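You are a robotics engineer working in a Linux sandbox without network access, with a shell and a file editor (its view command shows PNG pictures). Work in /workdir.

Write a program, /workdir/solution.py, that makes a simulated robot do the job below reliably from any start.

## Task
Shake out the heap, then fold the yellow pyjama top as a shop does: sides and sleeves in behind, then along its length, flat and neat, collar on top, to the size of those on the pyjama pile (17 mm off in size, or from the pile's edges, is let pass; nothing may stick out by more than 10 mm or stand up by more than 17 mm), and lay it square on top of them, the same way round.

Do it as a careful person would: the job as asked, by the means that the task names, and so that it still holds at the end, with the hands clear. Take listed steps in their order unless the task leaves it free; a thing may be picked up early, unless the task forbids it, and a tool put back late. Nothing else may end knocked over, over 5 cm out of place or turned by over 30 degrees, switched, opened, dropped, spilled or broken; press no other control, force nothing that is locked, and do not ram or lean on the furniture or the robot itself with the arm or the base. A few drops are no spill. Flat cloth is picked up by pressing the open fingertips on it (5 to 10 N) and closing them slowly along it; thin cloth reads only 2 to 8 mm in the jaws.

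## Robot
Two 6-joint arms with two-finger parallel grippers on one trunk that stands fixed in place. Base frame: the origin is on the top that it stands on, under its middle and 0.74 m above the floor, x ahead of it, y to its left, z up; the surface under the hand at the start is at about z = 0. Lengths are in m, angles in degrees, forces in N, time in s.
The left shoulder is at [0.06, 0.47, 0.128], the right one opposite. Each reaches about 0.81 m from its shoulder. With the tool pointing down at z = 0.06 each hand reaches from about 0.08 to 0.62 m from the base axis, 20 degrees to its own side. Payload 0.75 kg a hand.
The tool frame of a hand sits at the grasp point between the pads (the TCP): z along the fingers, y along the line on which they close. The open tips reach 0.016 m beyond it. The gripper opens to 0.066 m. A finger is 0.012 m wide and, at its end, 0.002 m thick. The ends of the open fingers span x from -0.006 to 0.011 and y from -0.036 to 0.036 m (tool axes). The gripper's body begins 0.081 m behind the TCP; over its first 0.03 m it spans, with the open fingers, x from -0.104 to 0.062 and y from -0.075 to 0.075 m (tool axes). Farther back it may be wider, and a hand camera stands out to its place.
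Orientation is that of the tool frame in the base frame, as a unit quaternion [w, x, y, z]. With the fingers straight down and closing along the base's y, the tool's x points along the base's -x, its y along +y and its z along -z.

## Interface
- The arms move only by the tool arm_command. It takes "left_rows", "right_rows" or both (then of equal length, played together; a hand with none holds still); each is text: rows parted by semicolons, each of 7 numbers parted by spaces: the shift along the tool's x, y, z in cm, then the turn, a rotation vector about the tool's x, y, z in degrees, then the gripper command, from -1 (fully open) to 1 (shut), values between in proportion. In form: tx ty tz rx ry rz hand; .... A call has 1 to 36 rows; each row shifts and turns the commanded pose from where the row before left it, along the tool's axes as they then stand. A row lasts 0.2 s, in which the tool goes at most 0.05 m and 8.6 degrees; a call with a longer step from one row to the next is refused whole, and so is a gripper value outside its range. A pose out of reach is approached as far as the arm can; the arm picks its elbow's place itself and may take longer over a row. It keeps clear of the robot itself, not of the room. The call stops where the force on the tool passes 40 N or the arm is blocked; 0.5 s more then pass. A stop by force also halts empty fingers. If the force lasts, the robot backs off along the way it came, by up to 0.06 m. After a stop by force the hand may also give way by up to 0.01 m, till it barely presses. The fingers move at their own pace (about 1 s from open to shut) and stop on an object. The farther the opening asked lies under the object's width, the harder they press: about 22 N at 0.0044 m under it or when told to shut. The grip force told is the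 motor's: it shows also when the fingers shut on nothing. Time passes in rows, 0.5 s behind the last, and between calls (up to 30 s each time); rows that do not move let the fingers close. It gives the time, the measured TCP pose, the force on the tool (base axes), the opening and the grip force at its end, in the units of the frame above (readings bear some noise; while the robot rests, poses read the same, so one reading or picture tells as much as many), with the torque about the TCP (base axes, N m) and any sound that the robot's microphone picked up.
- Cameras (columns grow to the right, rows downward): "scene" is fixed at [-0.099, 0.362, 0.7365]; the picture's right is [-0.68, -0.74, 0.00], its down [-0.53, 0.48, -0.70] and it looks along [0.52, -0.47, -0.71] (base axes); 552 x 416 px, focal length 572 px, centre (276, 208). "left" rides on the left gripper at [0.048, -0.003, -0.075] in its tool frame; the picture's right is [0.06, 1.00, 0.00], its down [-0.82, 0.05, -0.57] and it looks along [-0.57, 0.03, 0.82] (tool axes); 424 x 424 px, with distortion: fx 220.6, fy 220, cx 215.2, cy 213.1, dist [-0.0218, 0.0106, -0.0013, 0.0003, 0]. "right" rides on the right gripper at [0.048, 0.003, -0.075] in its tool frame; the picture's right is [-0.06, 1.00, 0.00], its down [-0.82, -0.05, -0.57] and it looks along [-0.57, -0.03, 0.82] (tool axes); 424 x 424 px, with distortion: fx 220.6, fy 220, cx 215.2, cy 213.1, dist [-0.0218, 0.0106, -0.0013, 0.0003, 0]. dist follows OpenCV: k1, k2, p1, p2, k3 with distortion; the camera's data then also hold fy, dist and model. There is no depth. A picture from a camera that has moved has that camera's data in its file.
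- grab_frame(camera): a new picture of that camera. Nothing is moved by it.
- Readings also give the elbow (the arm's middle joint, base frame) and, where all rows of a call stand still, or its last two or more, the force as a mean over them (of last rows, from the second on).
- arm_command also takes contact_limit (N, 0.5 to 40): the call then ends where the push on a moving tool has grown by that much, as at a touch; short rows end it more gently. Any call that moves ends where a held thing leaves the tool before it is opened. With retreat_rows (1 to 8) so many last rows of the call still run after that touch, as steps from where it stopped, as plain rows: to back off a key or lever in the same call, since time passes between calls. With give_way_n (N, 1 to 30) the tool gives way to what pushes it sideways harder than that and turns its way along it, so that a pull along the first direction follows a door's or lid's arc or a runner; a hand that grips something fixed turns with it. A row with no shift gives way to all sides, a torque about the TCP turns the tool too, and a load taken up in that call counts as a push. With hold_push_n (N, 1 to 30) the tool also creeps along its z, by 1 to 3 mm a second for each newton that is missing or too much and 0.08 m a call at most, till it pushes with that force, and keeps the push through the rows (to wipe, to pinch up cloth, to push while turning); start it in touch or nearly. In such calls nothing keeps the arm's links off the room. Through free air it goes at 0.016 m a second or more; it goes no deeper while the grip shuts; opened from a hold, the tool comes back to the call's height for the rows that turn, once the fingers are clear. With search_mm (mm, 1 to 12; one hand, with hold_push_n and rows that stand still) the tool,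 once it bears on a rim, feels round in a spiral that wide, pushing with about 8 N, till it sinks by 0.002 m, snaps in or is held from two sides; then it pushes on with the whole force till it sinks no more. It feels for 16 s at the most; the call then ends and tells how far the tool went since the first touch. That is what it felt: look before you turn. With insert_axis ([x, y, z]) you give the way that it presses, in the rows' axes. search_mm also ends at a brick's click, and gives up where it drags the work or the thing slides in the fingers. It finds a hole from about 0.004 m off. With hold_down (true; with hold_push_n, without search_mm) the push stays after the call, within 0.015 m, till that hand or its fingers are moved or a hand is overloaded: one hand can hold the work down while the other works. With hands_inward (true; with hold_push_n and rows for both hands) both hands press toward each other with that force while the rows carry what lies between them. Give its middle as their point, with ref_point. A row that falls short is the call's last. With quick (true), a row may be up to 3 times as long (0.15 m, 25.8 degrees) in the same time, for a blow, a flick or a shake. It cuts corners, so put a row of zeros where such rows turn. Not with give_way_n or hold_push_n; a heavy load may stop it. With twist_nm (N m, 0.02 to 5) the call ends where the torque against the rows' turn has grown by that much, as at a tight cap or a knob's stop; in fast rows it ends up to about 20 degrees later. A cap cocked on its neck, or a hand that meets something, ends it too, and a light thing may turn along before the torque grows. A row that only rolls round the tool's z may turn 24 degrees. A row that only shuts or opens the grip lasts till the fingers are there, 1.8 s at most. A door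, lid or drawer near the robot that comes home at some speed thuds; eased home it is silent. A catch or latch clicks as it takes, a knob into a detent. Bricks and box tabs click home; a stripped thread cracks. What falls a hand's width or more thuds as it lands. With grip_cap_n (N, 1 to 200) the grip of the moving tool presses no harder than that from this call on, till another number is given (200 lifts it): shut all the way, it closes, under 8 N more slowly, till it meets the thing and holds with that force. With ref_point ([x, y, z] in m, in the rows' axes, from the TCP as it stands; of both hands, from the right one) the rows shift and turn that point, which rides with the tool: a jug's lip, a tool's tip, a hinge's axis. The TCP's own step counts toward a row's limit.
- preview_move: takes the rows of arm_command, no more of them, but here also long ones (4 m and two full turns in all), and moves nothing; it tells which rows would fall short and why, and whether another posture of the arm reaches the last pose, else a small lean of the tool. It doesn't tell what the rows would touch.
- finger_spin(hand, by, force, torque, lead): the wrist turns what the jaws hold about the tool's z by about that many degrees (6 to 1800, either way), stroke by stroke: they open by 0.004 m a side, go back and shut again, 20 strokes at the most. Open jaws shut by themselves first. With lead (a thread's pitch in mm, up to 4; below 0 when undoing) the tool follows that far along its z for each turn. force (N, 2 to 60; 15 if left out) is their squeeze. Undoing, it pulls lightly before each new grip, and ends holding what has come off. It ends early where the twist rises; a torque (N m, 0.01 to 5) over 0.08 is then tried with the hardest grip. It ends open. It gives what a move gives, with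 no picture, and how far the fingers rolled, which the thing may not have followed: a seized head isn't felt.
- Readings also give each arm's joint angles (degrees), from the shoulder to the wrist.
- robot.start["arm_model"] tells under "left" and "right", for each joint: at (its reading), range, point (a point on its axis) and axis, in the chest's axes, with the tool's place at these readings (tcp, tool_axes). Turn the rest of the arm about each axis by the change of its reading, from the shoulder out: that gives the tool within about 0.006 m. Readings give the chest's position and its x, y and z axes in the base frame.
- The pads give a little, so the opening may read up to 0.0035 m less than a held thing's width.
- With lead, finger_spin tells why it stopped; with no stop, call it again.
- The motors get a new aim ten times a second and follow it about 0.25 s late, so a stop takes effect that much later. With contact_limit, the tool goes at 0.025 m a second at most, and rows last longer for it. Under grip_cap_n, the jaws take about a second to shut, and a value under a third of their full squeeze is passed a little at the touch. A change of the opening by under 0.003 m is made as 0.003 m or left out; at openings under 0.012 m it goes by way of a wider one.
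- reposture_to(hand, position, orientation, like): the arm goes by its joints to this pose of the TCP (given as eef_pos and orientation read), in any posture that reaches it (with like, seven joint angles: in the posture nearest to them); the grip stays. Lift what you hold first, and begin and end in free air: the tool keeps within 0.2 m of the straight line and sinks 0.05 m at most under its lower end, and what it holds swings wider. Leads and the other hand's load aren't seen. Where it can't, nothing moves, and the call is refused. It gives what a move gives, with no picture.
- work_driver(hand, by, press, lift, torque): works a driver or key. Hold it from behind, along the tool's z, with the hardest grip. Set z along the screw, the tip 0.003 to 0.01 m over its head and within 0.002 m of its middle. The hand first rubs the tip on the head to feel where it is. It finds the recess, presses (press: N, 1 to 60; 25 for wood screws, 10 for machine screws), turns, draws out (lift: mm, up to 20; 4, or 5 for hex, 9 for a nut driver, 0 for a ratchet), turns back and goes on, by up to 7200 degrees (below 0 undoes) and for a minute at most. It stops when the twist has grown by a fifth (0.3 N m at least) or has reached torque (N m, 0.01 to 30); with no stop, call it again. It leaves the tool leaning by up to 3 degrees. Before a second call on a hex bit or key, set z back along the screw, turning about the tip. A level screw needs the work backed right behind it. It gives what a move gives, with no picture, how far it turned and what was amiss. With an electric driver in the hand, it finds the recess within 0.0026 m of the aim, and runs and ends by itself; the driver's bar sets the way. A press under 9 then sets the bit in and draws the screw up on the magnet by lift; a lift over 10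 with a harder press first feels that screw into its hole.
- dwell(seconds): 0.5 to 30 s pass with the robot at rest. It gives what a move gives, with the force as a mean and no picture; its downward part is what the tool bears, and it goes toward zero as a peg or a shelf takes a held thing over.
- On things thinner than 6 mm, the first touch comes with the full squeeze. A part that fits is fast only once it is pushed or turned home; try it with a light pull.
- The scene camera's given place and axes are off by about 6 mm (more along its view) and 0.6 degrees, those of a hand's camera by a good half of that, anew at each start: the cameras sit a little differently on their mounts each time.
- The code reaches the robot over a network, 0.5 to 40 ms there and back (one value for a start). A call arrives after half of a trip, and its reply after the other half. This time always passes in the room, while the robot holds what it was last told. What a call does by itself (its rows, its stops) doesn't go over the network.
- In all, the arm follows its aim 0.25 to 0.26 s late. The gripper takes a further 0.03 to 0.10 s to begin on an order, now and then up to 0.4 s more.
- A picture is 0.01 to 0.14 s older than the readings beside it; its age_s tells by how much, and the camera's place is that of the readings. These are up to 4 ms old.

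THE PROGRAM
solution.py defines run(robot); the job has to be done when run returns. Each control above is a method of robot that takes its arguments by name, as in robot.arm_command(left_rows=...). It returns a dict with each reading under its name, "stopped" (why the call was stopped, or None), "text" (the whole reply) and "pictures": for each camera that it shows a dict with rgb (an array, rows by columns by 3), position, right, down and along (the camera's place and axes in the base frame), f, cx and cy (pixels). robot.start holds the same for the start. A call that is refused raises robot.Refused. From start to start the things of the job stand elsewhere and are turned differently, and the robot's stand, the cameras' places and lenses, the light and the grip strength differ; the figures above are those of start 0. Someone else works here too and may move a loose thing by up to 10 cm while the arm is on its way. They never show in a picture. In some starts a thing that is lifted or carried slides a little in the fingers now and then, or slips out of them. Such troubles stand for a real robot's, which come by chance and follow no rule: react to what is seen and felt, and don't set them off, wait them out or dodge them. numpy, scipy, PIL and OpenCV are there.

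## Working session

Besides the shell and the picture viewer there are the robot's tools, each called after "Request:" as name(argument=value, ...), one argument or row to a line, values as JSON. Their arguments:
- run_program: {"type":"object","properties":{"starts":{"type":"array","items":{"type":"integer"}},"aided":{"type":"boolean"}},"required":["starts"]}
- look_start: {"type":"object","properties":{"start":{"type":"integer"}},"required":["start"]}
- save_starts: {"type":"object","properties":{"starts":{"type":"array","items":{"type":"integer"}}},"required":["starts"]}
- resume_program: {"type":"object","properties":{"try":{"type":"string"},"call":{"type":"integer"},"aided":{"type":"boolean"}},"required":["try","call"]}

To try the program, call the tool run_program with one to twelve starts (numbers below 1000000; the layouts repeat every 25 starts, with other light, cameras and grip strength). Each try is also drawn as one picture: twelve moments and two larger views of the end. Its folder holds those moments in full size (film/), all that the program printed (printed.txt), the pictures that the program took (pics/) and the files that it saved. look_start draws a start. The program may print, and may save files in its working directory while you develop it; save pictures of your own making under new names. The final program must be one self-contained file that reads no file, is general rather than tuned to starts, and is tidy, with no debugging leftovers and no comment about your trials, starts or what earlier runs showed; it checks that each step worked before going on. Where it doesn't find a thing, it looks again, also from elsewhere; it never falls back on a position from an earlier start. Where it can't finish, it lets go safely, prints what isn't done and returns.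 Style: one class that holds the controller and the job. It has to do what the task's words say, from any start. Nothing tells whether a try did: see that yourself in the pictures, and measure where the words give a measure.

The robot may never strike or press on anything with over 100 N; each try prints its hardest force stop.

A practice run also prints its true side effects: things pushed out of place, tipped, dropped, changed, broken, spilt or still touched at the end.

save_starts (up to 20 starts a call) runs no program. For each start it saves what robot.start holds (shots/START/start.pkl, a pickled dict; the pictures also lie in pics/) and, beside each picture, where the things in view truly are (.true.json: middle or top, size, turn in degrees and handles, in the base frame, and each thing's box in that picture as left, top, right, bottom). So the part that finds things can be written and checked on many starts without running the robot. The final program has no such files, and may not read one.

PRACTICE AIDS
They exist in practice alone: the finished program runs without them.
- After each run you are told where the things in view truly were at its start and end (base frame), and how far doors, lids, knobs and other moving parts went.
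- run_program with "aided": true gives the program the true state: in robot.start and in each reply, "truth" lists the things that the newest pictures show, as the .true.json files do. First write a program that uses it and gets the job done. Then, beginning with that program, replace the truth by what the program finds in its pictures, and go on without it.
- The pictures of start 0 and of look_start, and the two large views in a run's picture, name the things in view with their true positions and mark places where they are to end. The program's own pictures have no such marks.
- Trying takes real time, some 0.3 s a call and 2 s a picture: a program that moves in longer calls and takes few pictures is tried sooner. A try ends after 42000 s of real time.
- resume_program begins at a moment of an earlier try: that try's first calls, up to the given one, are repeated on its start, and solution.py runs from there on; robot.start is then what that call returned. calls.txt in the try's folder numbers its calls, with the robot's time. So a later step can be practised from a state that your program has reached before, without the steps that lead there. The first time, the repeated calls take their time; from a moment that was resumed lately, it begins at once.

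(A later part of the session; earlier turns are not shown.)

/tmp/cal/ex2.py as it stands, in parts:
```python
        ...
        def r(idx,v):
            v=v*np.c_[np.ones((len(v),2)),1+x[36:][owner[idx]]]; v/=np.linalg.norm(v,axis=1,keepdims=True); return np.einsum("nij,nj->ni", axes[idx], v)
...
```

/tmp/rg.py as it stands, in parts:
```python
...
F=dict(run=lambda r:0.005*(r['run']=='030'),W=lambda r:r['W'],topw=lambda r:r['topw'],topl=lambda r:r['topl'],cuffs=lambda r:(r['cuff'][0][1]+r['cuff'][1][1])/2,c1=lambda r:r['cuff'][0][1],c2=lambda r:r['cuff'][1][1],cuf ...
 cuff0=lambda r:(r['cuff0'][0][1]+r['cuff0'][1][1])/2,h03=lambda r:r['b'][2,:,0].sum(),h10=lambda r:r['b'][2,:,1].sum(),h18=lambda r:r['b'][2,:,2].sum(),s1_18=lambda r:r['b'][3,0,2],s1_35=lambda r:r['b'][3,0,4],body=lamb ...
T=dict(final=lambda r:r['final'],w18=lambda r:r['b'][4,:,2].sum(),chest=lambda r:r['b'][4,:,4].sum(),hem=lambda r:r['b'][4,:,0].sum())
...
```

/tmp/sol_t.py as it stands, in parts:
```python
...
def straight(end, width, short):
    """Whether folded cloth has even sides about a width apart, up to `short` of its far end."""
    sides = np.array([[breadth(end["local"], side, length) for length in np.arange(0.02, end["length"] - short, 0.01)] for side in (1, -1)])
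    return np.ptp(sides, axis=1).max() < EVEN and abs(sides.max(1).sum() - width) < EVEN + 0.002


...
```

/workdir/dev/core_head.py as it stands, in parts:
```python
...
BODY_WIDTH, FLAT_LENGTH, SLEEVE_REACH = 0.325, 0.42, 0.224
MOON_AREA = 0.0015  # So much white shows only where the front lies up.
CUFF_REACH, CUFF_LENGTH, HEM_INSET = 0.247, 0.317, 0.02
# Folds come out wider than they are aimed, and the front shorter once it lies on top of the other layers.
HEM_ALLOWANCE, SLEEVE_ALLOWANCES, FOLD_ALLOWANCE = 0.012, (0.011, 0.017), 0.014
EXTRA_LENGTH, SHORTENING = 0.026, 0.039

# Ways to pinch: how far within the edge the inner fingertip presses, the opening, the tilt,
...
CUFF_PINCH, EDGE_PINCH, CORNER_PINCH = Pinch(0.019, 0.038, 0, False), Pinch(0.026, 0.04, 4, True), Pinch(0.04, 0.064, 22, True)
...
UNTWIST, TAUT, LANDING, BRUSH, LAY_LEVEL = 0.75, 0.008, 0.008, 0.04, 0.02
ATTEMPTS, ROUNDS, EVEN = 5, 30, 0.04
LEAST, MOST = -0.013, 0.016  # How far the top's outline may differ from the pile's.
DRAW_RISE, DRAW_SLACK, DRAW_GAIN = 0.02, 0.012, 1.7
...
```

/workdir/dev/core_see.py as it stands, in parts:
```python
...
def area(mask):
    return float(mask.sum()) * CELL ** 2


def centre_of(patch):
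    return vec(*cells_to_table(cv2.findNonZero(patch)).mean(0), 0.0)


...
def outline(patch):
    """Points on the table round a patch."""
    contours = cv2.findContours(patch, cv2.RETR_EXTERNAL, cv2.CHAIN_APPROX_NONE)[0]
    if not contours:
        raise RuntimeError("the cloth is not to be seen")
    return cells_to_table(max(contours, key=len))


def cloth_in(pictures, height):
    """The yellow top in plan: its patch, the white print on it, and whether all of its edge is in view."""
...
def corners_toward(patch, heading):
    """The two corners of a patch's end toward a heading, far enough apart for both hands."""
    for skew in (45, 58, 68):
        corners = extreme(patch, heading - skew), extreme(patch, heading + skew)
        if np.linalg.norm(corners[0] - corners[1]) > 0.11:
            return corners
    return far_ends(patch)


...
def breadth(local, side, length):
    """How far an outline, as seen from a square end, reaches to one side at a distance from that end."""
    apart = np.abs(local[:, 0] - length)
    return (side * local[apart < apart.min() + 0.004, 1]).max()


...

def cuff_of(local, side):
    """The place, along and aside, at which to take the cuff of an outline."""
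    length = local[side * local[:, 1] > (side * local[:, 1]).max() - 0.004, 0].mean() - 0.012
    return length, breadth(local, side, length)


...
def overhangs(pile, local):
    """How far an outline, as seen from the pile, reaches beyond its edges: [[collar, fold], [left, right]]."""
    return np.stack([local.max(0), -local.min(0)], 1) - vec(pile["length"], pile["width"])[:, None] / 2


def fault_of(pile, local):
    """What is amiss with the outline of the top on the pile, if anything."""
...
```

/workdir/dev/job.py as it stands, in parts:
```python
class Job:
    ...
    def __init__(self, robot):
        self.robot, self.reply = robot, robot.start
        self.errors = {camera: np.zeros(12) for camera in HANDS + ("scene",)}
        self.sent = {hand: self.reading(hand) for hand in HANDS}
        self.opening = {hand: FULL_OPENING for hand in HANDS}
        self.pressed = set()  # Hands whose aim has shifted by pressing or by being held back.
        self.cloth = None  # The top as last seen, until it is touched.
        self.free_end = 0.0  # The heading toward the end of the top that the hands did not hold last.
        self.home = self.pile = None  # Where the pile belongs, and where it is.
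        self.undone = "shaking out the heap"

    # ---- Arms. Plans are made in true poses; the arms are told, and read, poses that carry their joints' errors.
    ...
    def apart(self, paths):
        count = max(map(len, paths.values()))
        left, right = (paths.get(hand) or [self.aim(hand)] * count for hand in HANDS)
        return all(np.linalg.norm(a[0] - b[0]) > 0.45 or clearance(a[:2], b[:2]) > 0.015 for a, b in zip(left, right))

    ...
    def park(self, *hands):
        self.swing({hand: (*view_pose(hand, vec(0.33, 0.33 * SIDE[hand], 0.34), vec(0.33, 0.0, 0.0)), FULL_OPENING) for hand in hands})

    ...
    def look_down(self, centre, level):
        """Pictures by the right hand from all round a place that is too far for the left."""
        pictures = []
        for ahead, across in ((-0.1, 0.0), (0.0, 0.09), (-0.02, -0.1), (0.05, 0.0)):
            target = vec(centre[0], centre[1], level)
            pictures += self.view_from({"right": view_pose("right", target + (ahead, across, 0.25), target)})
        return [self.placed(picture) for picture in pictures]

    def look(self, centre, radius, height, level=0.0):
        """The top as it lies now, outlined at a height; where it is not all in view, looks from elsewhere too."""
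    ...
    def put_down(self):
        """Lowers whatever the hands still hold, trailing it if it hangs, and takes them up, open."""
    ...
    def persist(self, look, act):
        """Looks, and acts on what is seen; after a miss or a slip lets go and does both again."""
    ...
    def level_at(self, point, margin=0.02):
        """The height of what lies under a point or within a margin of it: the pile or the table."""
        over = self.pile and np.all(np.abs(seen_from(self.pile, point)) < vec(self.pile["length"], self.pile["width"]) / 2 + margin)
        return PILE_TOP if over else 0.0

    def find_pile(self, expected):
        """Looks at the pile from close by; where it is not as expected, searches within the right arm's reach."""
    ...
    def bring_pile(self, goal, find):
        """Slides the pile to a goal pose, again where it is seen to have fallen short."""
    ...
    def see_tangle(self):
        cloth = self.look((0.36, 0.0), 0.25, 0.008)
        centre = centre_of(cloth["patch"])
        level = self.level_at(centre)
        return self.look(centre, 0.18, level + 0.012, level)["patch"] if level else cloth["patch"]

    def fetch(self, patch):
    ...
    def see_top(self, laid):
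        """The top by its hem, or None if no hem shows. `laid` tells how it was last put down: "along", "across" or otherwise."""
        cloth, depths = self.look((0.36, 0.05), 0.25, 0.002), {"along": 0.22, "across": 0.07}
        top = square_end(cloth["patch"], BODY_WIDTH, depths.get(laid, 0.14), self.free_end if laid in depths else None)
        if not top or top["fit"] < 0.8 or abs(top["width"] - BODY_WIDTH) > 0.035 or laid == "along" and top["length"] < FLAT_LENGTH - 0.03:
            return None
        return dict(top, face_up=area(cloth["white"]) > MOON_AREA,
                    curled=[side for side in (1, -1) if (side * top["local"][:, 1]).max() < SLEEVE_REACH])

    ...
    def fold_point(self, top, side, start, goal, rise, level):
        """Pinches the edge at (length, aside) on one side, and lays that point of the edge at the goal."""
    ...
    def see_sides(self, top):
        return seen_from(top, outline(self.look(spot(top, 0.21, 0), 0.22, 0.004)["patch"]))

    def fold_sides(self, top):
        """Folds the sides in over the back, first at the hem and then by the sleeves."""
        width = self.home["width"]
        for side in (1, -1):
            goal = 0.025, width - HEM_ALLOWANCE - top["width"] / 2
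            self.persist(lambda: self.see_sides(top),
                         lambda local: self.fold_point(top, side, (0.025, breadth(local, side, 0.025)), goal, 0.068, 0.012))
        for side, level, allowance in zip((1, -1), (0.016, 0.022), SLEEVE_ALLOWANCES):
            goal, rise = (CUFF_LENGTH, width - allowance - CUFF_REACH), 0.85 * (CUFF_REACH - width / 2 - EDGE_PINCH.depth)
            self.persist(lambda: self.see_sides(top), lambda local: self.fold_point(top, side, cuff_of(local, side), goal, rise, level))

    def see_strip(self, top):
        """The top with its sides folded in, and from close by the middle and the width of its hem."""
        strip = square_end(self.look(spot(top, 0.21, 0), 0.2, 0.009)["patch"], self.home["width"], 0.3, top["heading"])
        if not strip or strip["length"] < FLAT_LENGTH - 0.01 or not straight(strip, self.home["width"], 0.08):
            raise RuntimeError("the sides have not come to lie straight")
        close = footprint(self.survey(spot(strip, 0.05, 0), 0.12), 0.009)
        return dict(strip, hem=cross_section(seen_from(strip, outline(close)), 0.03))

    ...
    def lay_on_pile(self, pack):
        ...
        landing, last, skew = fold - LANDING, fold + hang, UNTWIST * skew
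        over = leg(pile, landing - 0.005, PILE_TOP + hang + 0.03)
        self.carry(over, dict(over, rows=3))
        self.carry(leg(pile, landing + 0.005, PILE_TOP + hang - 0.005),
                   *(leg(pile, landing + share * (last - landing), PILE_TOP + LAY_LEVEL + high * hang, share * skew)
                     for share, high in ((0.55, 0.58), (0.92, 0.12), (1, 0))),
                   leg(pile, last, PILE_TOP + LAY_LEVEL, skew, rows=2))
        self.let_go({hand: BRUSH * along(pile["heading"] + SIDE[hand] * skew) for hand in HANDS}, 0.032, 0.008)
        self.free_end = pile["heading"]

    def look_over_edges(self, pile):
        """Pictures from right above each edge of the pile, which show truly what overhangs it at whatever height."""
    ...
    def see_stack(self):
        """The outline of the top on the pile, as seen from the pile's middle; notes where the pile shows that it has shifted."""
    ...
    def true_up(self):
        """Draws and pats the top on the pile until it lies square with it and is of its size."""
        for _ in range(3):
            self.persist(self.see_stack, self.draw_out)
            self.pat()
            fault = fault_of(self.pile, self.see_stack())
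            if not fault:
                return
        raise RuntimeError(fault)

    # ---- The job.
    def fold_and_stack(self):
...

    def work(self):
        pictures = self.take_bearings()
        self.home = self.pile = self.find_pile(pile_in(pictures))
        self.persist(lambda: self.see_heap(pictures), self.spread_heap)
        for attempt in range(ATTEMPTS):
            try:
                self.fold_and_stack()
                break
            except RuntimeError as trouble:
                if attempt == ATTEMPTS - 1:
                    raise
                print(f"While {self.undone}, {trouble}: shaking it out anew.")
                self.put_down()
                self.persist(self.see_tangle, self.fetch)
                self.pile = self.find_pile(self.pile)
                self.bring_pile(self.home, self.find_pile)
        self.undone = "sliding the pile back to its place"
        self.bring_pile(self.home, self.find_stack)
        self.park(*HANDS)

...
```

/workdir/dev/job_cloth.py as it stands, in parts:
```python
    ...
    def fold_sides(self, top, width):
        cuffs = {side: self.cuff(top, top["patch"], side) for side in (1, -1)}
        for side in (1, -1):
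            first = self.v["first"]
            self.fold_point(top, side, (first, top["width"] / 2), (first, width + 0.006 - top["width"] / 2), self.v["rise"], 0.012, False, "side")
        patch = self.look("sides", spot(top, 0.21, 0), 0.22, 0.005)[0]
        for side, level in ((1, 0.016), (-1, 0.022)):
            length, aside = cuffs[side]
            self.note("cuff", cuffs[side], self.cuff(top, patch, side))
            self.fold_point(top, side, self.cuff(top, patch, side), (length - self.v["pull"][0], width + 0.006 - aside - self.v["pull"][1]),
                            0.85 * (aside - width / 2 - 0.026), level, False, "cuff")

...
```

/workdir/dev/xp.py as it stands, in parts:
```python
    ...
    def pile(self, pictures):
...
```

```bash
cd /workdir; cat > /tmp/rg2.py <<'EOF'
exec(open('/tmp/rg.py').read().split("F=dict")[0])
def fit(name,y,**F):
    y=1000*np.array([y(r) for r in R]); X=1000*np.array([[f(r) for f in F.values()] for r in R]); m=X.mean(0); X=np.c_[X-m,np.ones(len(R))]; b=np.linalg.lstsq(X,y,rcond=None)[0]; H=X@np.linalg.pinv(X); e=y-X@b; loo=e/(1-np.diag(H)); se=np.sqrt(np.diag(np.linalg.inv(X.T@X))*(e@e)/(len(R)-len(b)))
    print(name,'mean %.1f sd %.1f -> %.1f'%(y.mean(),y.std(),loo.std()),'|',', '.join(f'{k}({mk:.0f}) {bk:.2f}±{s:.2f}' for k,mk,bk,s in zip(F,m,b,se)))
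goal=lambda r,k:r['W']-((.016,.022) if r['run']=='029' else (.011,.017))[k]-.247
for k in (0,1):
    for j,u in ((0,.03),(2,.18),(3,.27),(4,.35)):
        fit(f'side{k} u{u}',lambda r:r['b'][4,k,j],goal=lambda r:goal(r,k),reach=lambda r:r['cuff'][k][1],u=lambda r:r['cuff'][k][0],hem=lambda r:r['b'][2,k,1])
fit('final',lambda r:r['final'],w18=lambda r:r['b'][4,:,2].sum(),chest=lambda r:r['b'][4,:,4].sum(),hem=lambda r:r['b'][4,:,0].sum())
fit('final',lambda r:r['final'],w=lambda r:r['b'][4,:,2:].sum()/3)
fit('final',lambda r:r['final'],w=lambda r:r['b'][4,:,2:].sum()/3,u1=lambda r:r['cuff'][0][0],u2=lambda r:r['cuff'][1][0])
fit('final',lambda r:r['final'],w=lambda r:r['b'][4,:,2:].sum()/3,u=lambda r:(r['cuff'][0][0]+r['cuff'][1][0])/2,topw=lambda r:r['topw'],W=lambda r:r['W'])
fit('final',lambda r:r['final'],goal=lambda r:goal(r,0),reach=lambda r:(r['cuff'][0][1]+r['cuff'][1][1])/2,u=lambda r:(r['cuff'][0][0]+r['cuff'][1][0])/2,topw=lambda r:r['topw'])
fit('c1 vs end',lambda r:r['b'][4,0,2:].mean()-r['b'][3,0,2:].mean(),z=lambda r:r['W'])
fit('side2',lambda r:r['b'][4,1,2:].mean(),s1=lambda r:r['b'][3,0,2:].mean(),goal=lambda r:goal(r,1),reach=lambda r:r['cuff'][1][1])
fit('side1',lambda r:r['b'][3,0,2:].mean(),goal=lambda r:goal(r,0),reach=lambda r:r['cuff'][0][1],u=lambda r:r['cuff'][0][0])
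EOF
python3 /tmp/rg2.py
```

```text
side0 u0.03 mean 75.3 sd 8.6 -> 9.0 | goal(-72) 0.45±0.45, reach(229) 0.11±0.17, u(275) 0.35±0.26, hem(96) 0.27±0.29
side0 u0.18 mean 83.9 sd 6.2 -> 5.8 | goal(-72) 0.63±0.29, reach(229) 0.17±0.11, u(275) 0.14±0.17, hem(96) 0.09±0.19
side0 u0.27 mean 86.0 sd 4.9 -> 4.3 | goal(-72) 0.65±0.22, reach(229) 0.20±0.08, u(275) -0.04±0.13, hem(96) -0.05±0.14
side0 u0.35 mean 89.6 sd 6.6 -> 3.7 | goal(-72) 0.89±0.19, reach(229) 0.46±0.07, u(275) -0.31±0.11, hem(96) -0.21±0.12
side1 u0.03 mean 91.1 sd 8.0 -> 5.9 | goal(-78) -0.12±0.33, reach(230) 0.74±0.19, u(284) 0.68±0.16, hem(98) 0.25±0.27
side1 u0.18 mean 85.5 sd 4.6 -> 4.2 | goal(-78) -0.14±0.22, reach(230) 0.27±0.13, u(284) 0.50±0.11, hem(98) -0.15±0.18
side1 u0.27 mean 81.2 sd 3.8 -> 3.7 | goal(-78) 0.17±0.21, reach(230) 0.29±0.12, u(284) 0.22±0.10, hem(98) -0.39±0.18
side1 u0.35 mean 86.8 sd 3.7 -> 2.9 | goal(-78) 0.66±0.17, reach(230) 0.40±0.10, u(284) -0.07±0.08, hem(98) -0.48±0.14
final mean 9.8 sd 10.5 -> 8.1 | w18(169) 1.00±0.39, chest(176) 0.12±0.31, hem(166) -0.06±0.21
final mean 9.8 sd 10.5 -> 8.1 | w(171) 1.07±0.20
final mean 9.8 sd 10.5 -> 5.8 | w(171) 0.62±0.16, u1(275) 0.39±0.17, u2(284) 0.90±0.15
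final mean 9.8 sd 10.5 -> 5.0 | w(171) 0.68±0.14, u(280) 0.53±0.27, topw(321) -0.74±0.21, W(188) 1.40±0.57
final mean 9.8 sd 10.5 -> 6.3 | goal(-72) 0.73±0.33, reach(230) 0.54±0.16, u(280) 0.97±0.30, topw(321) -0.39±0.26
c1 vs end mean 1.1 sd 0.7 -> 0.7 | z(188) -0.09±0.06
side2 mean 84.5 sd 3.3 -> 3.3 | s1(85) -0.12±0.13, goal(-78) 0.38±0.19, reach(230) 0.24±0.11
side1 mean 85.4 sd 5.5 -> 4.1 | goal(-72) 0.70±0.20, reach(229) 0.26±0.06, u(275) -0.05±0.12
```

```bash
cd /workdir; cat > /tmp/rg3.py <<'EOF'
exec(open('/tmp/rg2.py').read().split("for k in (0,1)")[0])
P=dict(a126=[248],a131=[244,245],a134=[239,241],a135=[245],a137=[249,248],a138=[242,248],a141=[244],a143=[244,243],a144=[237],a146=[250],a147=[231],a150=[241],a152=[249],a154=[247],a155=[238,245],a158=[237],a161=[256,257],a163=[246],a165=[252],a167=[253],a171=[263,261,257],a173=[243,241,248],a174=[243])
for r in R: r['pack']=P['a'+r['s']].pop(0)/1000
w=lambda r:r['b'][4,:,2:].sum()/3; u2=lambda r:r['cuff'][1][0]; pk=lambda r:r['pack']; tw=lambda r:r['topw']; fin=lambda r:r['final']-(r['W']-.189)
fit('final',fin,w=w,pack=pk); fit('final',fin,w=w,u2=u2,pack=pk); fit('final',fin,w=w,u2=u2,topw=tw); fit('final',fin,w=w,u2=u2,topw=tw,pack=pk);fit('final',fin,w=w,topw=tw); fit('final',fin,w=w,topw=tw,pack=pk)
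fit('pack',lambda r:r['pack']-0.004*(r['run']=='030'),w=w,topw=tw,W=lambda r:r['W'],topl=lambda r:r['topl'])
fit('pack',lambda r:r['pack']-0.004*(r['run']=='030'),w=w,W=lambda r:r['W'])
EOF
python3 /tmp/rg3.py; cat dev/dw.py | head -30; python3 dev/dw.py 030
```

```text
final mean 10.4 sd 9.3 -> 7.1 | w(171) 0.61±0.23, pack(246) 0.48±0.22
final mean 10.4 sd 9.3 -> 5.6 | w(171) 0.38±0.18, u2(284) 0.74±0.15, pack(246) 0.28±0.17
final mean 10.4 sd 9.3 -> 4.7 | w(171) 0.65±0.13, u2(284) 0.46±0.15, topw(321) -0.74±0.19
final mean 10.4 sd 9.3 -> 4.8 | w(171) 0.56±0.16, u2(284) 0.45±0.15, topw(321) -0.69±0.20, pack(246) 0.15±0.15
final mean 10.4 sd 9.3 -> 5.2 | w(171) 0.85±0.13, topw(321) -1.06±0.17
final mean 10.4 sd 9.3 -> 5.2 | w(171) 0.74±0.17, topw(321) -1.00±0.18, pack(246) 0.17±0.17
pack mean 244.2 sd 6.4 -> 4.8 | w(171) 0.22±0.14, topw(321) -0.01±0.18, W(188) 2.17±0.52, topl(436) -0.02±0.16
pack mean 244.2 sd 6.4 -> 4.5 | w(171) 0.23±0.13, W(188) 2.19±0.47
"""dw.py runs: each draw: overhangs before/after (estimated pile), tips' way, true neck/hem/fold shifts"""
exec(open('/workdir/dev/pf.py').read().split("if __name__=='__main__'")[0])
import re
def tips(line):
    return {h:np.array(x.split(),float) for h,x in re.findall(r' ([lr]) \[([^\]]*)\]',line)}
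for run in sys.argv[1].split(','):
  for dd in sorted(glob.glob(f'/workdir/runs/{run}_start*'),key=lambda d:int(d.split('start')[1])):
    s=dd.split('start')[1]; L=open(dd+'/log.txt').read().split('\n')
    keep=lambda xs:[int(x.split('KEEP ')[1].split()[0]) for x in xs if 'KEEP' in x and ' laid ' in x]
    for i in [j for j,x in enumerate(L) if 'PINCH draw_out right' in x and len(tips(L[j+1]))==2]:
        if not keep(L[i:]): continue
        A,B=(load_keep(f'{dd}/k{k:03d}_laid.pkl') for k in (keep(L[:i])[-1],keep(L[i:])[0])); P=B['pile']
        oa,ob=(overhangs(P,seen_from(P,outline(stack_cloth(d,d['pile'])['patch']))) for d in (A,B))
        jl=[j for j in range(i) if 'PINCH draw_out left' in L[j]][-1]
        a={**tips(L[jl-1]),**tips(L[i-1])}; b=tips(L[i+1]); way=[seen_from(P,b[h])[0]-seen_from(P,a[h])[0] for h in 'lr']
        u=lambda d,k:seen_from(P,np.array(d['truth'][k]))
        t='' if not A['truth'] else ' neck '+mm([u(A,'neck')[0],(u(B,'neck')-u(A,'neck'))[0]])+' hem '+mm(u(A,'own_corners')[:2,0])+' d '+mm((u(B,'own_corners')-u(A,'own_corners'))[:2,0])+' cuffs d '+mm((u(B,'own_corners')-u(A,'own_corners'))[2:,0])+' z '+mm([A['truth']['top_z']-.042,B['truth']['top_z']-.042])
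        print(s,mm(oa),'->',mm(ob),'| d',mm((ob-oa)[0]),'way',mm(way),'at',mm([seen_from(P,a[h])[0] for h in 'lr']),'g',L[jl].split()[-1][4:],L[i].split()[-1][4:],t)
150 -33  21   6  -3 ->  -5   3   7  -4 | d  28 -17 way  40  39 at  30  25 g 46 42  neck  64  15 hem  44  36 d  21  16 cuffs d  27  20 z  36  32
152 -30  17  -2   7 ->  -6  -1  -1  -3 | d  24 -18 way  36  34 at  34  34 g 67 19  neck  70  24 hem  33  19 d  24  14 cuffs d  34  19 z  44  38
154 -28  19  -1   2 -> -13  10   4   2 | d  16  -9 way  38  36 at  15  23 g 49 36  neck  75   1 hem  34  27 d   8   6 cuffs d  21   4 z  56  36
155 -43  27  14 -15 ->   1  17  19 -17 | d  44 -10 way  49  49 at  14   6 g 73 48  neck  43  34 hem  24 -29 d   0   0 cuffs d  38  29 z  43  39
155   2  16  19 -17 ->  10  13  24 -15 | d   8  -4 way  21  15 at  62  46 g 75 73  neck  77  26 hem  24 -29 d   0   0 cuffs d  12   7 z  39  38
155 -25  17   1   5 ->  -1   7   3   9 | d  24 -10 way  33  32 at  20  33 g 62 62  neck  65  26 hem  48  22 d   6  13 cuffs d  19  12 z  44  35
158 -42  27  -1  -1 ->  -9   5   3   0 | d  32 -22 way  47  46 at  23  11 g 67 62  neck  64  27 hem  33   5 d  32  22 cuffs d  43  32 z  34  34
161 -15  19  24  -3 ->   1  15  22   4 | d  17  -4 way  31  28 at  40  48 g 34 38  neck  64  37 hem  37  19 d   3  -1 cuffs d  18  18 z  34  38
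161   3  14  39 -14 ->   9   6  40 -12 | d   6  -8 way  15  17 at  75  68 g 71 4  neck 101  12 hem  40  18 d   0   0 cuffs d   8   8 z  38  43
163 -28  17   0   8 ->   0   0   4   9 | d  28 -17 way  26  33 at  33  31 g 54 61  neck  66  19 hem  52  30 d  21  24 cuffs d  23  19 z  39  30
165 -19  20  10  14 ->  -3  17  12  14 | d  16  -3 way  31  31 at  13  35 g 67 16  neck  72  21 hem  21  10 d  13   1 cuffs d  15   8 z  41  37
165  -5  16  12  14 ->   2  14  13  14 | d   7  -1 way  20  20 at  38  52 g 68 16  neck  93   5 hem  34  11 d  -1   2 cuffs d   7   4 z  37  37
165   4  12  13  14 ->   3  10  14  15 | d  -1  -1 way  13  12 at  48  71 g 61 2  neck  98   3 hem  33  13 d   0   1 cuffs d   4   3 z  37  37
167 -54  12   1  12 -> -19 -11   7   7 | d  35 -23 way  45  44 at   9   3 g 88 8  neck -20  66 hem  46  32 d  35  27 cuffs d  39  24 z  68  63
167 -19 -10   7   7 ->   0 -16  10   4 | d  19  -6 way  13  17 at  54  49 g 84 36  neck  45  27 hem  80  58 d   8   5 cuffs d  13   7 z  63  56
167   1 -16  11   4 ->  13  -8  12   1 | d  12   8 way -10 -21 at  69  57 g 76 44  neck  72  49 hem  88  63 d  -9  -6 cuffs d  -8  -9 z  56  33
171  -6   5  12  19 ->   5  -3  13  17 | d  12  -8 way   8  16 at  27  56 g 86 5  neck  71  23 hem  43  20 d   7   0 cuffs d   9   1 z  51  35
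171 -14   0  13  15 ->   6  -5  12  22 | d  20  -5 way  23  17 at  47  38 g 22 44  neck  72  33 hem  50  23 d   9   6 cuffs d  14  17 z  43  34
173 -25  19  -3  17 ->   2   3   3  15 | d  27 -16 way  34  35 at  22  30 g 79 72  neck  72  25 hem  38  29 d  30  25 cuffs d  30  27 z  43  32
173 -35  18   3   7 ->   4   5   5  12 | d  38 -13 way  40  41 at  24  22 g 43 65  neck  56  42 hem  31  27 d  12  21 cuffs d  32  31 z  48  35
173 -36  11   0  10 ->  -8  -6   0  12 | d  28 -17 way  38  37 at  12  28 g 65 65  neck  46  38 hem  34  35 d  23  13 cuffs d  24  15 z  67  47
174 -34  19   5   3 ->  -9   7   6   0 | d  25 -12 way  39  39 at  14  24 g 33 51  neck  63  33 hem  36  13 d  14   4 cuffs d  27   8 z  48  36
```

```bash
cd /workdir/dev; for f in core_head core_see core_plan job; do cp $f.py old/${f}_030.py; done
python3 - <<'EOF'
def sub(f,a,b):
    s=open(f).read(); assert s.count(a)==1,(f,a,s.count(a)); open(f,'w').write(s.replace(a,b))
sub('core_head.py','''MOON_AREA = 0.0015  # So much white shows only where the front lies up.
CUFF_REACH, CUFF_LENGTH, HEM_INSET = 0.247, 0.317, 0.02
# Folds come out wider than they are aimed, and the front shorter once it lies on top of the other layers.
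HEM_ALLOWANCE, SLEEVE_ALLOWANCES, FOLD_ALLOWANCE = 0.012, (0.011, 0.017), 0.014
EXTRA_LENGTH, SHORTENING = 0.026, 0.039
''','''MOON_AREA = 0.0015  # So much white shows only where the front lies up; of a top at full length, less tells it.
CUFF_REACH, CUFF_LENGTH, HEM_INSET = 0.23, 0.317, 0.02
# Folds bulge beyond their line and spread when turned over, and the front is shorter once it lies on top of the other layers.
BULGE, HEM_ALLOWANCE, SIDE_ALLOWANCE, FOLD_ALLOWANCE = 0.008, 0.015, 0.0205, 0.014
EXTRA_LENGTH, SHORTENING = 0.026, 0.041
''')
sub('core_head.py','''ATTEMPTS, ROUNDS, EVEN = 5, 30, 0.04
LEAST, MOST = -0.013, 0.016''','''ATTEMPTS, ROUNDS, PATIENCE, EVEN = 5, 30, 3600.0, 0.04
LEAST, MOST = -0.012, 0.016''')
sub('core_see.py','''def cuff_of(local, side):
    """The place, along and aside, at which to take the cuff of an outline."""
    length = local[side * local[:, 1] > (side * local[:, 1]).max() - 0.004, 0].mean() - 0.012
    return length, breadth(local, side, length)
''','''def sleeve_fold(local, side, width):
    """Where to take a cuff of an outline and where to lay it, along and aside, so that the folded sides come a width apart.

    The second side makes up for what the first one is off.
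    """
    length = local[side * local[:, 1] > (side * local[:, 1]).max() - 0.004, 0].mean() - 0.012
    reach, first = breadth(local, side, length), np.mean([breadth(local, 1, at) for at in (0.18, 0.27, 0.35)])
    line = width / 2 - BULGE + (side < 0) * np.clip(width / 2 - first, -0.008, 0.008)
    return (length, reach), (np.clip(length + 0.037, CUFF_LENGTH - 0.012, CUFF_LENGTH + 0.015),
                             2 * line - CUFF_REACH - np.clip((reach - CUFF_REACH) / 2, -0.01, 0.01))
''')
sub('core_see.py',"> 0.11:\n            return corners","> 0.14:\n            return corners")
sub('job.py','''        width = self.home["width"]
        for side in (1, -1):
            goal = 0.025, width - HEM_ALLOWANCE - top["width"] / 2
''','''        width, slack = self.home["width"] - self.excess, np.clip(BODY_WIDTH - top["width"], -0.003, 0.015)
        for side in (1, -1):
            goal = 0.025, width - HEM_ALLOWANCE - (top["width"] + slack) / 2
''')
sub('job.py','''        """Folds the sides in over the back, first at the hem and then by the sleeves."""
''','''        """Folds the sides in over the back, first at the hem and then by the sleeves.

        What wrinkles take from the body's width comes out again later, so the folds are laid closer by that much.
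        """
''')
sub('job.py','''        for side, level, allowance in zip((1, -1), (0.016, 0.022), SLEEVE_ALLOWANCES):
            goal, rise = (CUFF_LENGTH, width - allowance - CUFF_REACH), 0.85 * (CUFF_REACH - width / 2 - EDGE_PINCH.depth)
            self.persist(lambda: self.see_sides(top), lambda local: self.fold_point(top, side, cuff_of(local, side), goal, rise, level))
''','''        for side, level in ((1, 0.016), (-1, 0.022)):
            self.persist(lambda: self.see_sides(top),
                         lambda local: self.fold_point(top, side, *sleeve_fold(local, side, width - SIDE_ALLOWANCE - slack), 0.11, level))
''')
sub('job.py','''not straight(strip, self.home["width"], 0.08)''','''not straight(strip, self.home["width"] - HEM_ALLOWANCE, 0.08)''')
sub('job.py','''        self.undone = "shaking out the heap"
''','''        self.excess = 0.0  # How much wider than meant this top tends to come out.
        self.undone = "shaking out the heap"
''')
sub('job.py','''        return dict(top, face_up=area(cloth["white"]) > MOON_AREA,''','''        return dict(top, face_up=area(cloth["white"]) > MOON_AREA / (2.5 if top["length"] > FLAT_LENGTH - 0.03 else 1),''')
sub('job.py','''        self.free_end = pile["heading"]

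''','''
''')
sub('job.py','''            fault = fault_of(self.pile, self.see_stack())
            if not fault:
                return
        raise RuntimeError(fault)
''','''            local = self.see_stack()
            fault, (longer, wider) = fault_of(self.pile, local), overhangs(self.pile, local).sum(1)
            print(f"Against the pile, the top's length is {1000 * longer:+.0f} mm and its width {1000 * wider:+.0f} mm.")
            if not fault:
                return
            if wider > MOST + 0.004:
                break
        self.excess += np.clip((wider - (LEAST + MOST) / 2) / 2, -0.005, 0.01)
        raise RuntimeError(fault)
''')
sub('job.py','''        return self.look(centre, 0.18, level + 0.012, level)["patch"] if level else cloth["patch"]
''','''        if level:
            self.park("left")
            close = cloth_in(self.look_down(centre, level), level + 0.012)
            self.cloth = close if close["whole"] else self.look(centre, 0.18, level + 0.012, level)
        return self.cloth["patch"]
''')
sub('job.py','''        cloth = self.look((0.36, 0.0), 0.25, 0.008)
        centre = centre_of(cloth["patch"])
''','''        """The top however it lies, on the table or on the pile."""
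        centre = centre_of(self.look((0.36, 0.0), 0.25, 0.008)["patch"])
''')
sub('job.py','''    def work(self):
''','''    def start_over(self):
        """Brings the top back to the open table and the pile to its place: the pile first, if the top lies on it."""
        self.undone = "shaking the top out anew"
        self.put_down()
        if all(self.level_at(point, 0.06) for point in outline(self.see_tangle())[::10]):
            with contextlib.suppress(RuntimeError):
                self.bring_pile(self.home, self.find_stack)
            self.free_end = self.pile["heading"]
        self.persist(self.see_tangle, self.fetch)
        self.pile = self.find_pile(self.pile)
        self.bring_pile(self.home, self.find_pile)

    def work(self):
''')
sub('job.py','''            try:
                self.fold_and_stack()
                break
            except RuntimeError as trouble:
                if attempt == ATTEMPTS - 1:
                    raise
                print(f"While {self.undone}, {trouble}: shaking it out anew.")
                self.put_down()
                self.persist(self.see_tangle, self.fetch)
                self.pile = self.find_pile(self.pile)
                self.bring_pile(self.home, self.find_pile)
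''','''            try:
                if attempt:
                    self.start_over()
                self.fold_and_stack()
                break
            except RuntimeError as trouble:
                if attempt == ATTEMPTS - 1 or self.reply["time_s"] > PATIENCE:
                    raise
                print(f"While {self.undone}, {trouble}: starting over.")
''')
EOF
grep -n "cuff_of\|SLEEVE_ALLOW" *.py | grep -v "^old" | grep "core_\|job.py\|devrun"; cat > v13.py <<'EOF'


def variant(s, attempt):
    return dict(ATTEMPTS=2, FORCED=1 if s in (134, 155, 147, 152, 158, 142) else 0, CAP=9500) if AIDED else dict(ATTEMPTS=5, FORCED=0, CAP=40000)
EOF
./mk devrun.py v13.py; time REDO=1 ./fk
```

```text
1:Against the pile, the top's length is -4 mm and its width -2 mm. Against the pile, the top's length is -4 mm and its width -2 mm. sim time 845 
2: Against the pile, the top's length is -4 mm and its width -2 mm. Against the pile, the top's length is -5 mm and its width -2 mm. sim time 836 
3: Against the pile, the top's length is -4 mm and its width -2 mm. Against the pile, the top's length is -4 mm and its width -2 mm. sim time 860 
4: Against the pile, the top's length is -5 mm and its width -2 mm. Against the pile, the top's length is -4 mm and its width -2 mm. sim time 838 
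5: Against the pile, the top's length is -4 mm and its width -2 mm. Against the pile, the top's length is -4 mm and its width -2 mm. sim time 858 
6: Against the pile, the top's length is -4 mm and its width -2 mm. Against the pile, the top's length is -5 mm and its width -2 mm. sim time 851 
7: Against the pile, the top's length is -4 mm and its width -2 mm. Against the pile, the top's length is -4 mm and its width -2 mm. sim time 843 
8: Against the pile, the top's length is -3 mm and its width -1 mm. Against the pile, the top's length is -4 mm and its width -2 mm. sim time 823 
9: Against the pile, the top's length is -5 mm and its width -2 mm. Against the pile, the top's length is -4 mm and its width -2 mm. sim time 876 
10: Against the pile, the top's length is -4 mm and its width -2 mm. Against the pile, the top's length is -4 mm and its width -2 mm. sim time 842 
11: Against the pile, the top's length is -4 mm and its width -2 mm. Against the pile, the top's length is -4 mm and its width -2 mm. sim time 847 
12: Against the pile, the top's length is -5 mm and its width -2 mm. Against the pile, the top's length is -4 mm and its width -2 mm. sim time 901 
13: Against the pile, the top's length is -5 mm and its width -2 mm. Against the pile, the top's length is -5 mm and its width -2 mm. sim time 876 
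14: Against the pile, the top's length is -4 mm and its width -2 mm. Against the pile, the top's length is -4 mm and its width -2 mm. sim time 849 
15: Against the pile, the top's length is -5 mm and its width -2 mm. Against the pile, the top's length is -4 mm and its width -2 mm. sim time 840 
16: Against the pile, the top's length is -4 mm and its width -2 mm. Against the pile, the top's length is -5 mm and its width -2 mm. sim time 833 
17: Against the pile, the top's length is -4 mm and its width -2 mm. Against the pile, the top's length is -4 mm and its width -3 mm. sim time 845 
18: Against the pile, the top's length is -4 mm and its width -2 mm. Against the pile, the top's length is -4 mm and its width -3 mm. sim time 817 
19: Against the pile, the top's length is -4 mm and its width -3 mm. Against the pile, the top's length is -4 mm and its width -3 mm. sim time 859 
20: Against the pile, the top's length is -4 mm and its width -2 mm. Against the pile, the top's length is -5 mm and its width -3 mm. sim time 852 
21: Against the pile, the top's length is -4 mm and its width -2 mm. Against the pile, the top's length is -3 mm and its width -3 mm. sim time 863 
22: Against the pile, the top's length is -4 mm and its width -1 mm. Against the pile, the top's length is -4 mm and its width -2 mm. sim time 879 
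23: Against the pile, the top's length is -4 mm and its width -2 mm. Against the pile, the top's length is -4 mm and its width -2 mm. sim time 854 
24: Against the pile, the top's length is -4 mm and its width -2 mm. Against the pile, the top's length is -5 mm and its width -2 mm. sim time 857 
25: Against the pile, the top's length is -4 mm and its width -2 mm. Against the pile, the top's length is -5 mm and its width -2 mm. sim time 834 
26:
real	3m50.148s
user	6m40.610s
sys	0m37.610s
```

```bash
cd /workdir/dev; ls; cat mk; cat v13.py; cat tail.py; wc -l core_*.py job.py; cat fk
```

```text
ba.py
ba2.py
ba3.py
core_arm.py
core_arm_v3.py
core_cam.py
core_head.py
core_plan.py
core_see.py
devrun.py
dr.py
dw.py
e1.py
e2.py
e3.py
e4.py
e5.py
fake.py
fake2.py
fk
fl.py
gv.py
hm.py
job.py
job_cloth.py
job_cloth_v5.py
job_pile.py
lays.py
lib0.py
mk
mv.py
old
pf.py
ph.py
piles.json
pk.py
pn
push.py
pv.py
queue.json
rw.py
sf.py
sq.py
st.py
sv.py
tail.py
tl.py
tri.py
v0.py
v1.py
v10.py
v11.py
v12.py
v13.py
v2.py
v3.py
v4.py
v5.py
v6.py
v7.py
v8.py
v9.py
vw.py
x1.py
x2.py
x3.py
xp.py
xp2.py
#!/bin/bash
cd /workdir/dev; cat core_head.py core_cam.py core_see.py core_plan.py job.py "$@" > ../solution.py


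def variant(s, attempt):
    return dict(ATTEMPTS=2, FORCED=1 if s in (134, 155, 147, 152, 158, 142) else 0, CAP=9500) if AIDED else dict(ATTEMPTS=5, FORCED=0, CAP=40000)


def run(robot):
    job = Job(robot)
    try:
        job.work()
        print("The top lies folded on the pile.")
    except (RuntimeError, robot.Refused) as trouble:
        job.give_up()
        print(f"Not done: {job.undone}, and what follows it, since {trouble}.")
   221 core_arm.py
   220 core_arm_v3.py
    90 core_cam.py
   284 core_head.py
   104 core_plan.py
   265 core_see.py
   765 job.py
  1949 total
#!/bin/bash
cd /workdir; python3 dev/fake2.py 0 1 2 3 4 5 6 7 8 9 10 11 12 > /tmp/a.txt 2>&1 & python3 dev/fake2.py 13 14 15 16 17 18 19 20 21 22 23 24 > /tmp/b.txt 2>&1; wait
cat /tmp/a.txt /tmp/b.txt | cut -c1-130 | uniq -w 25 | grep -v "pretend\|^done\| real \|slipped or caught\.$" | paste -sd' ' | sed 's/releases [0-9]*/\n/g' | grep -n -v "^ *sim time [0-9]* $"
```

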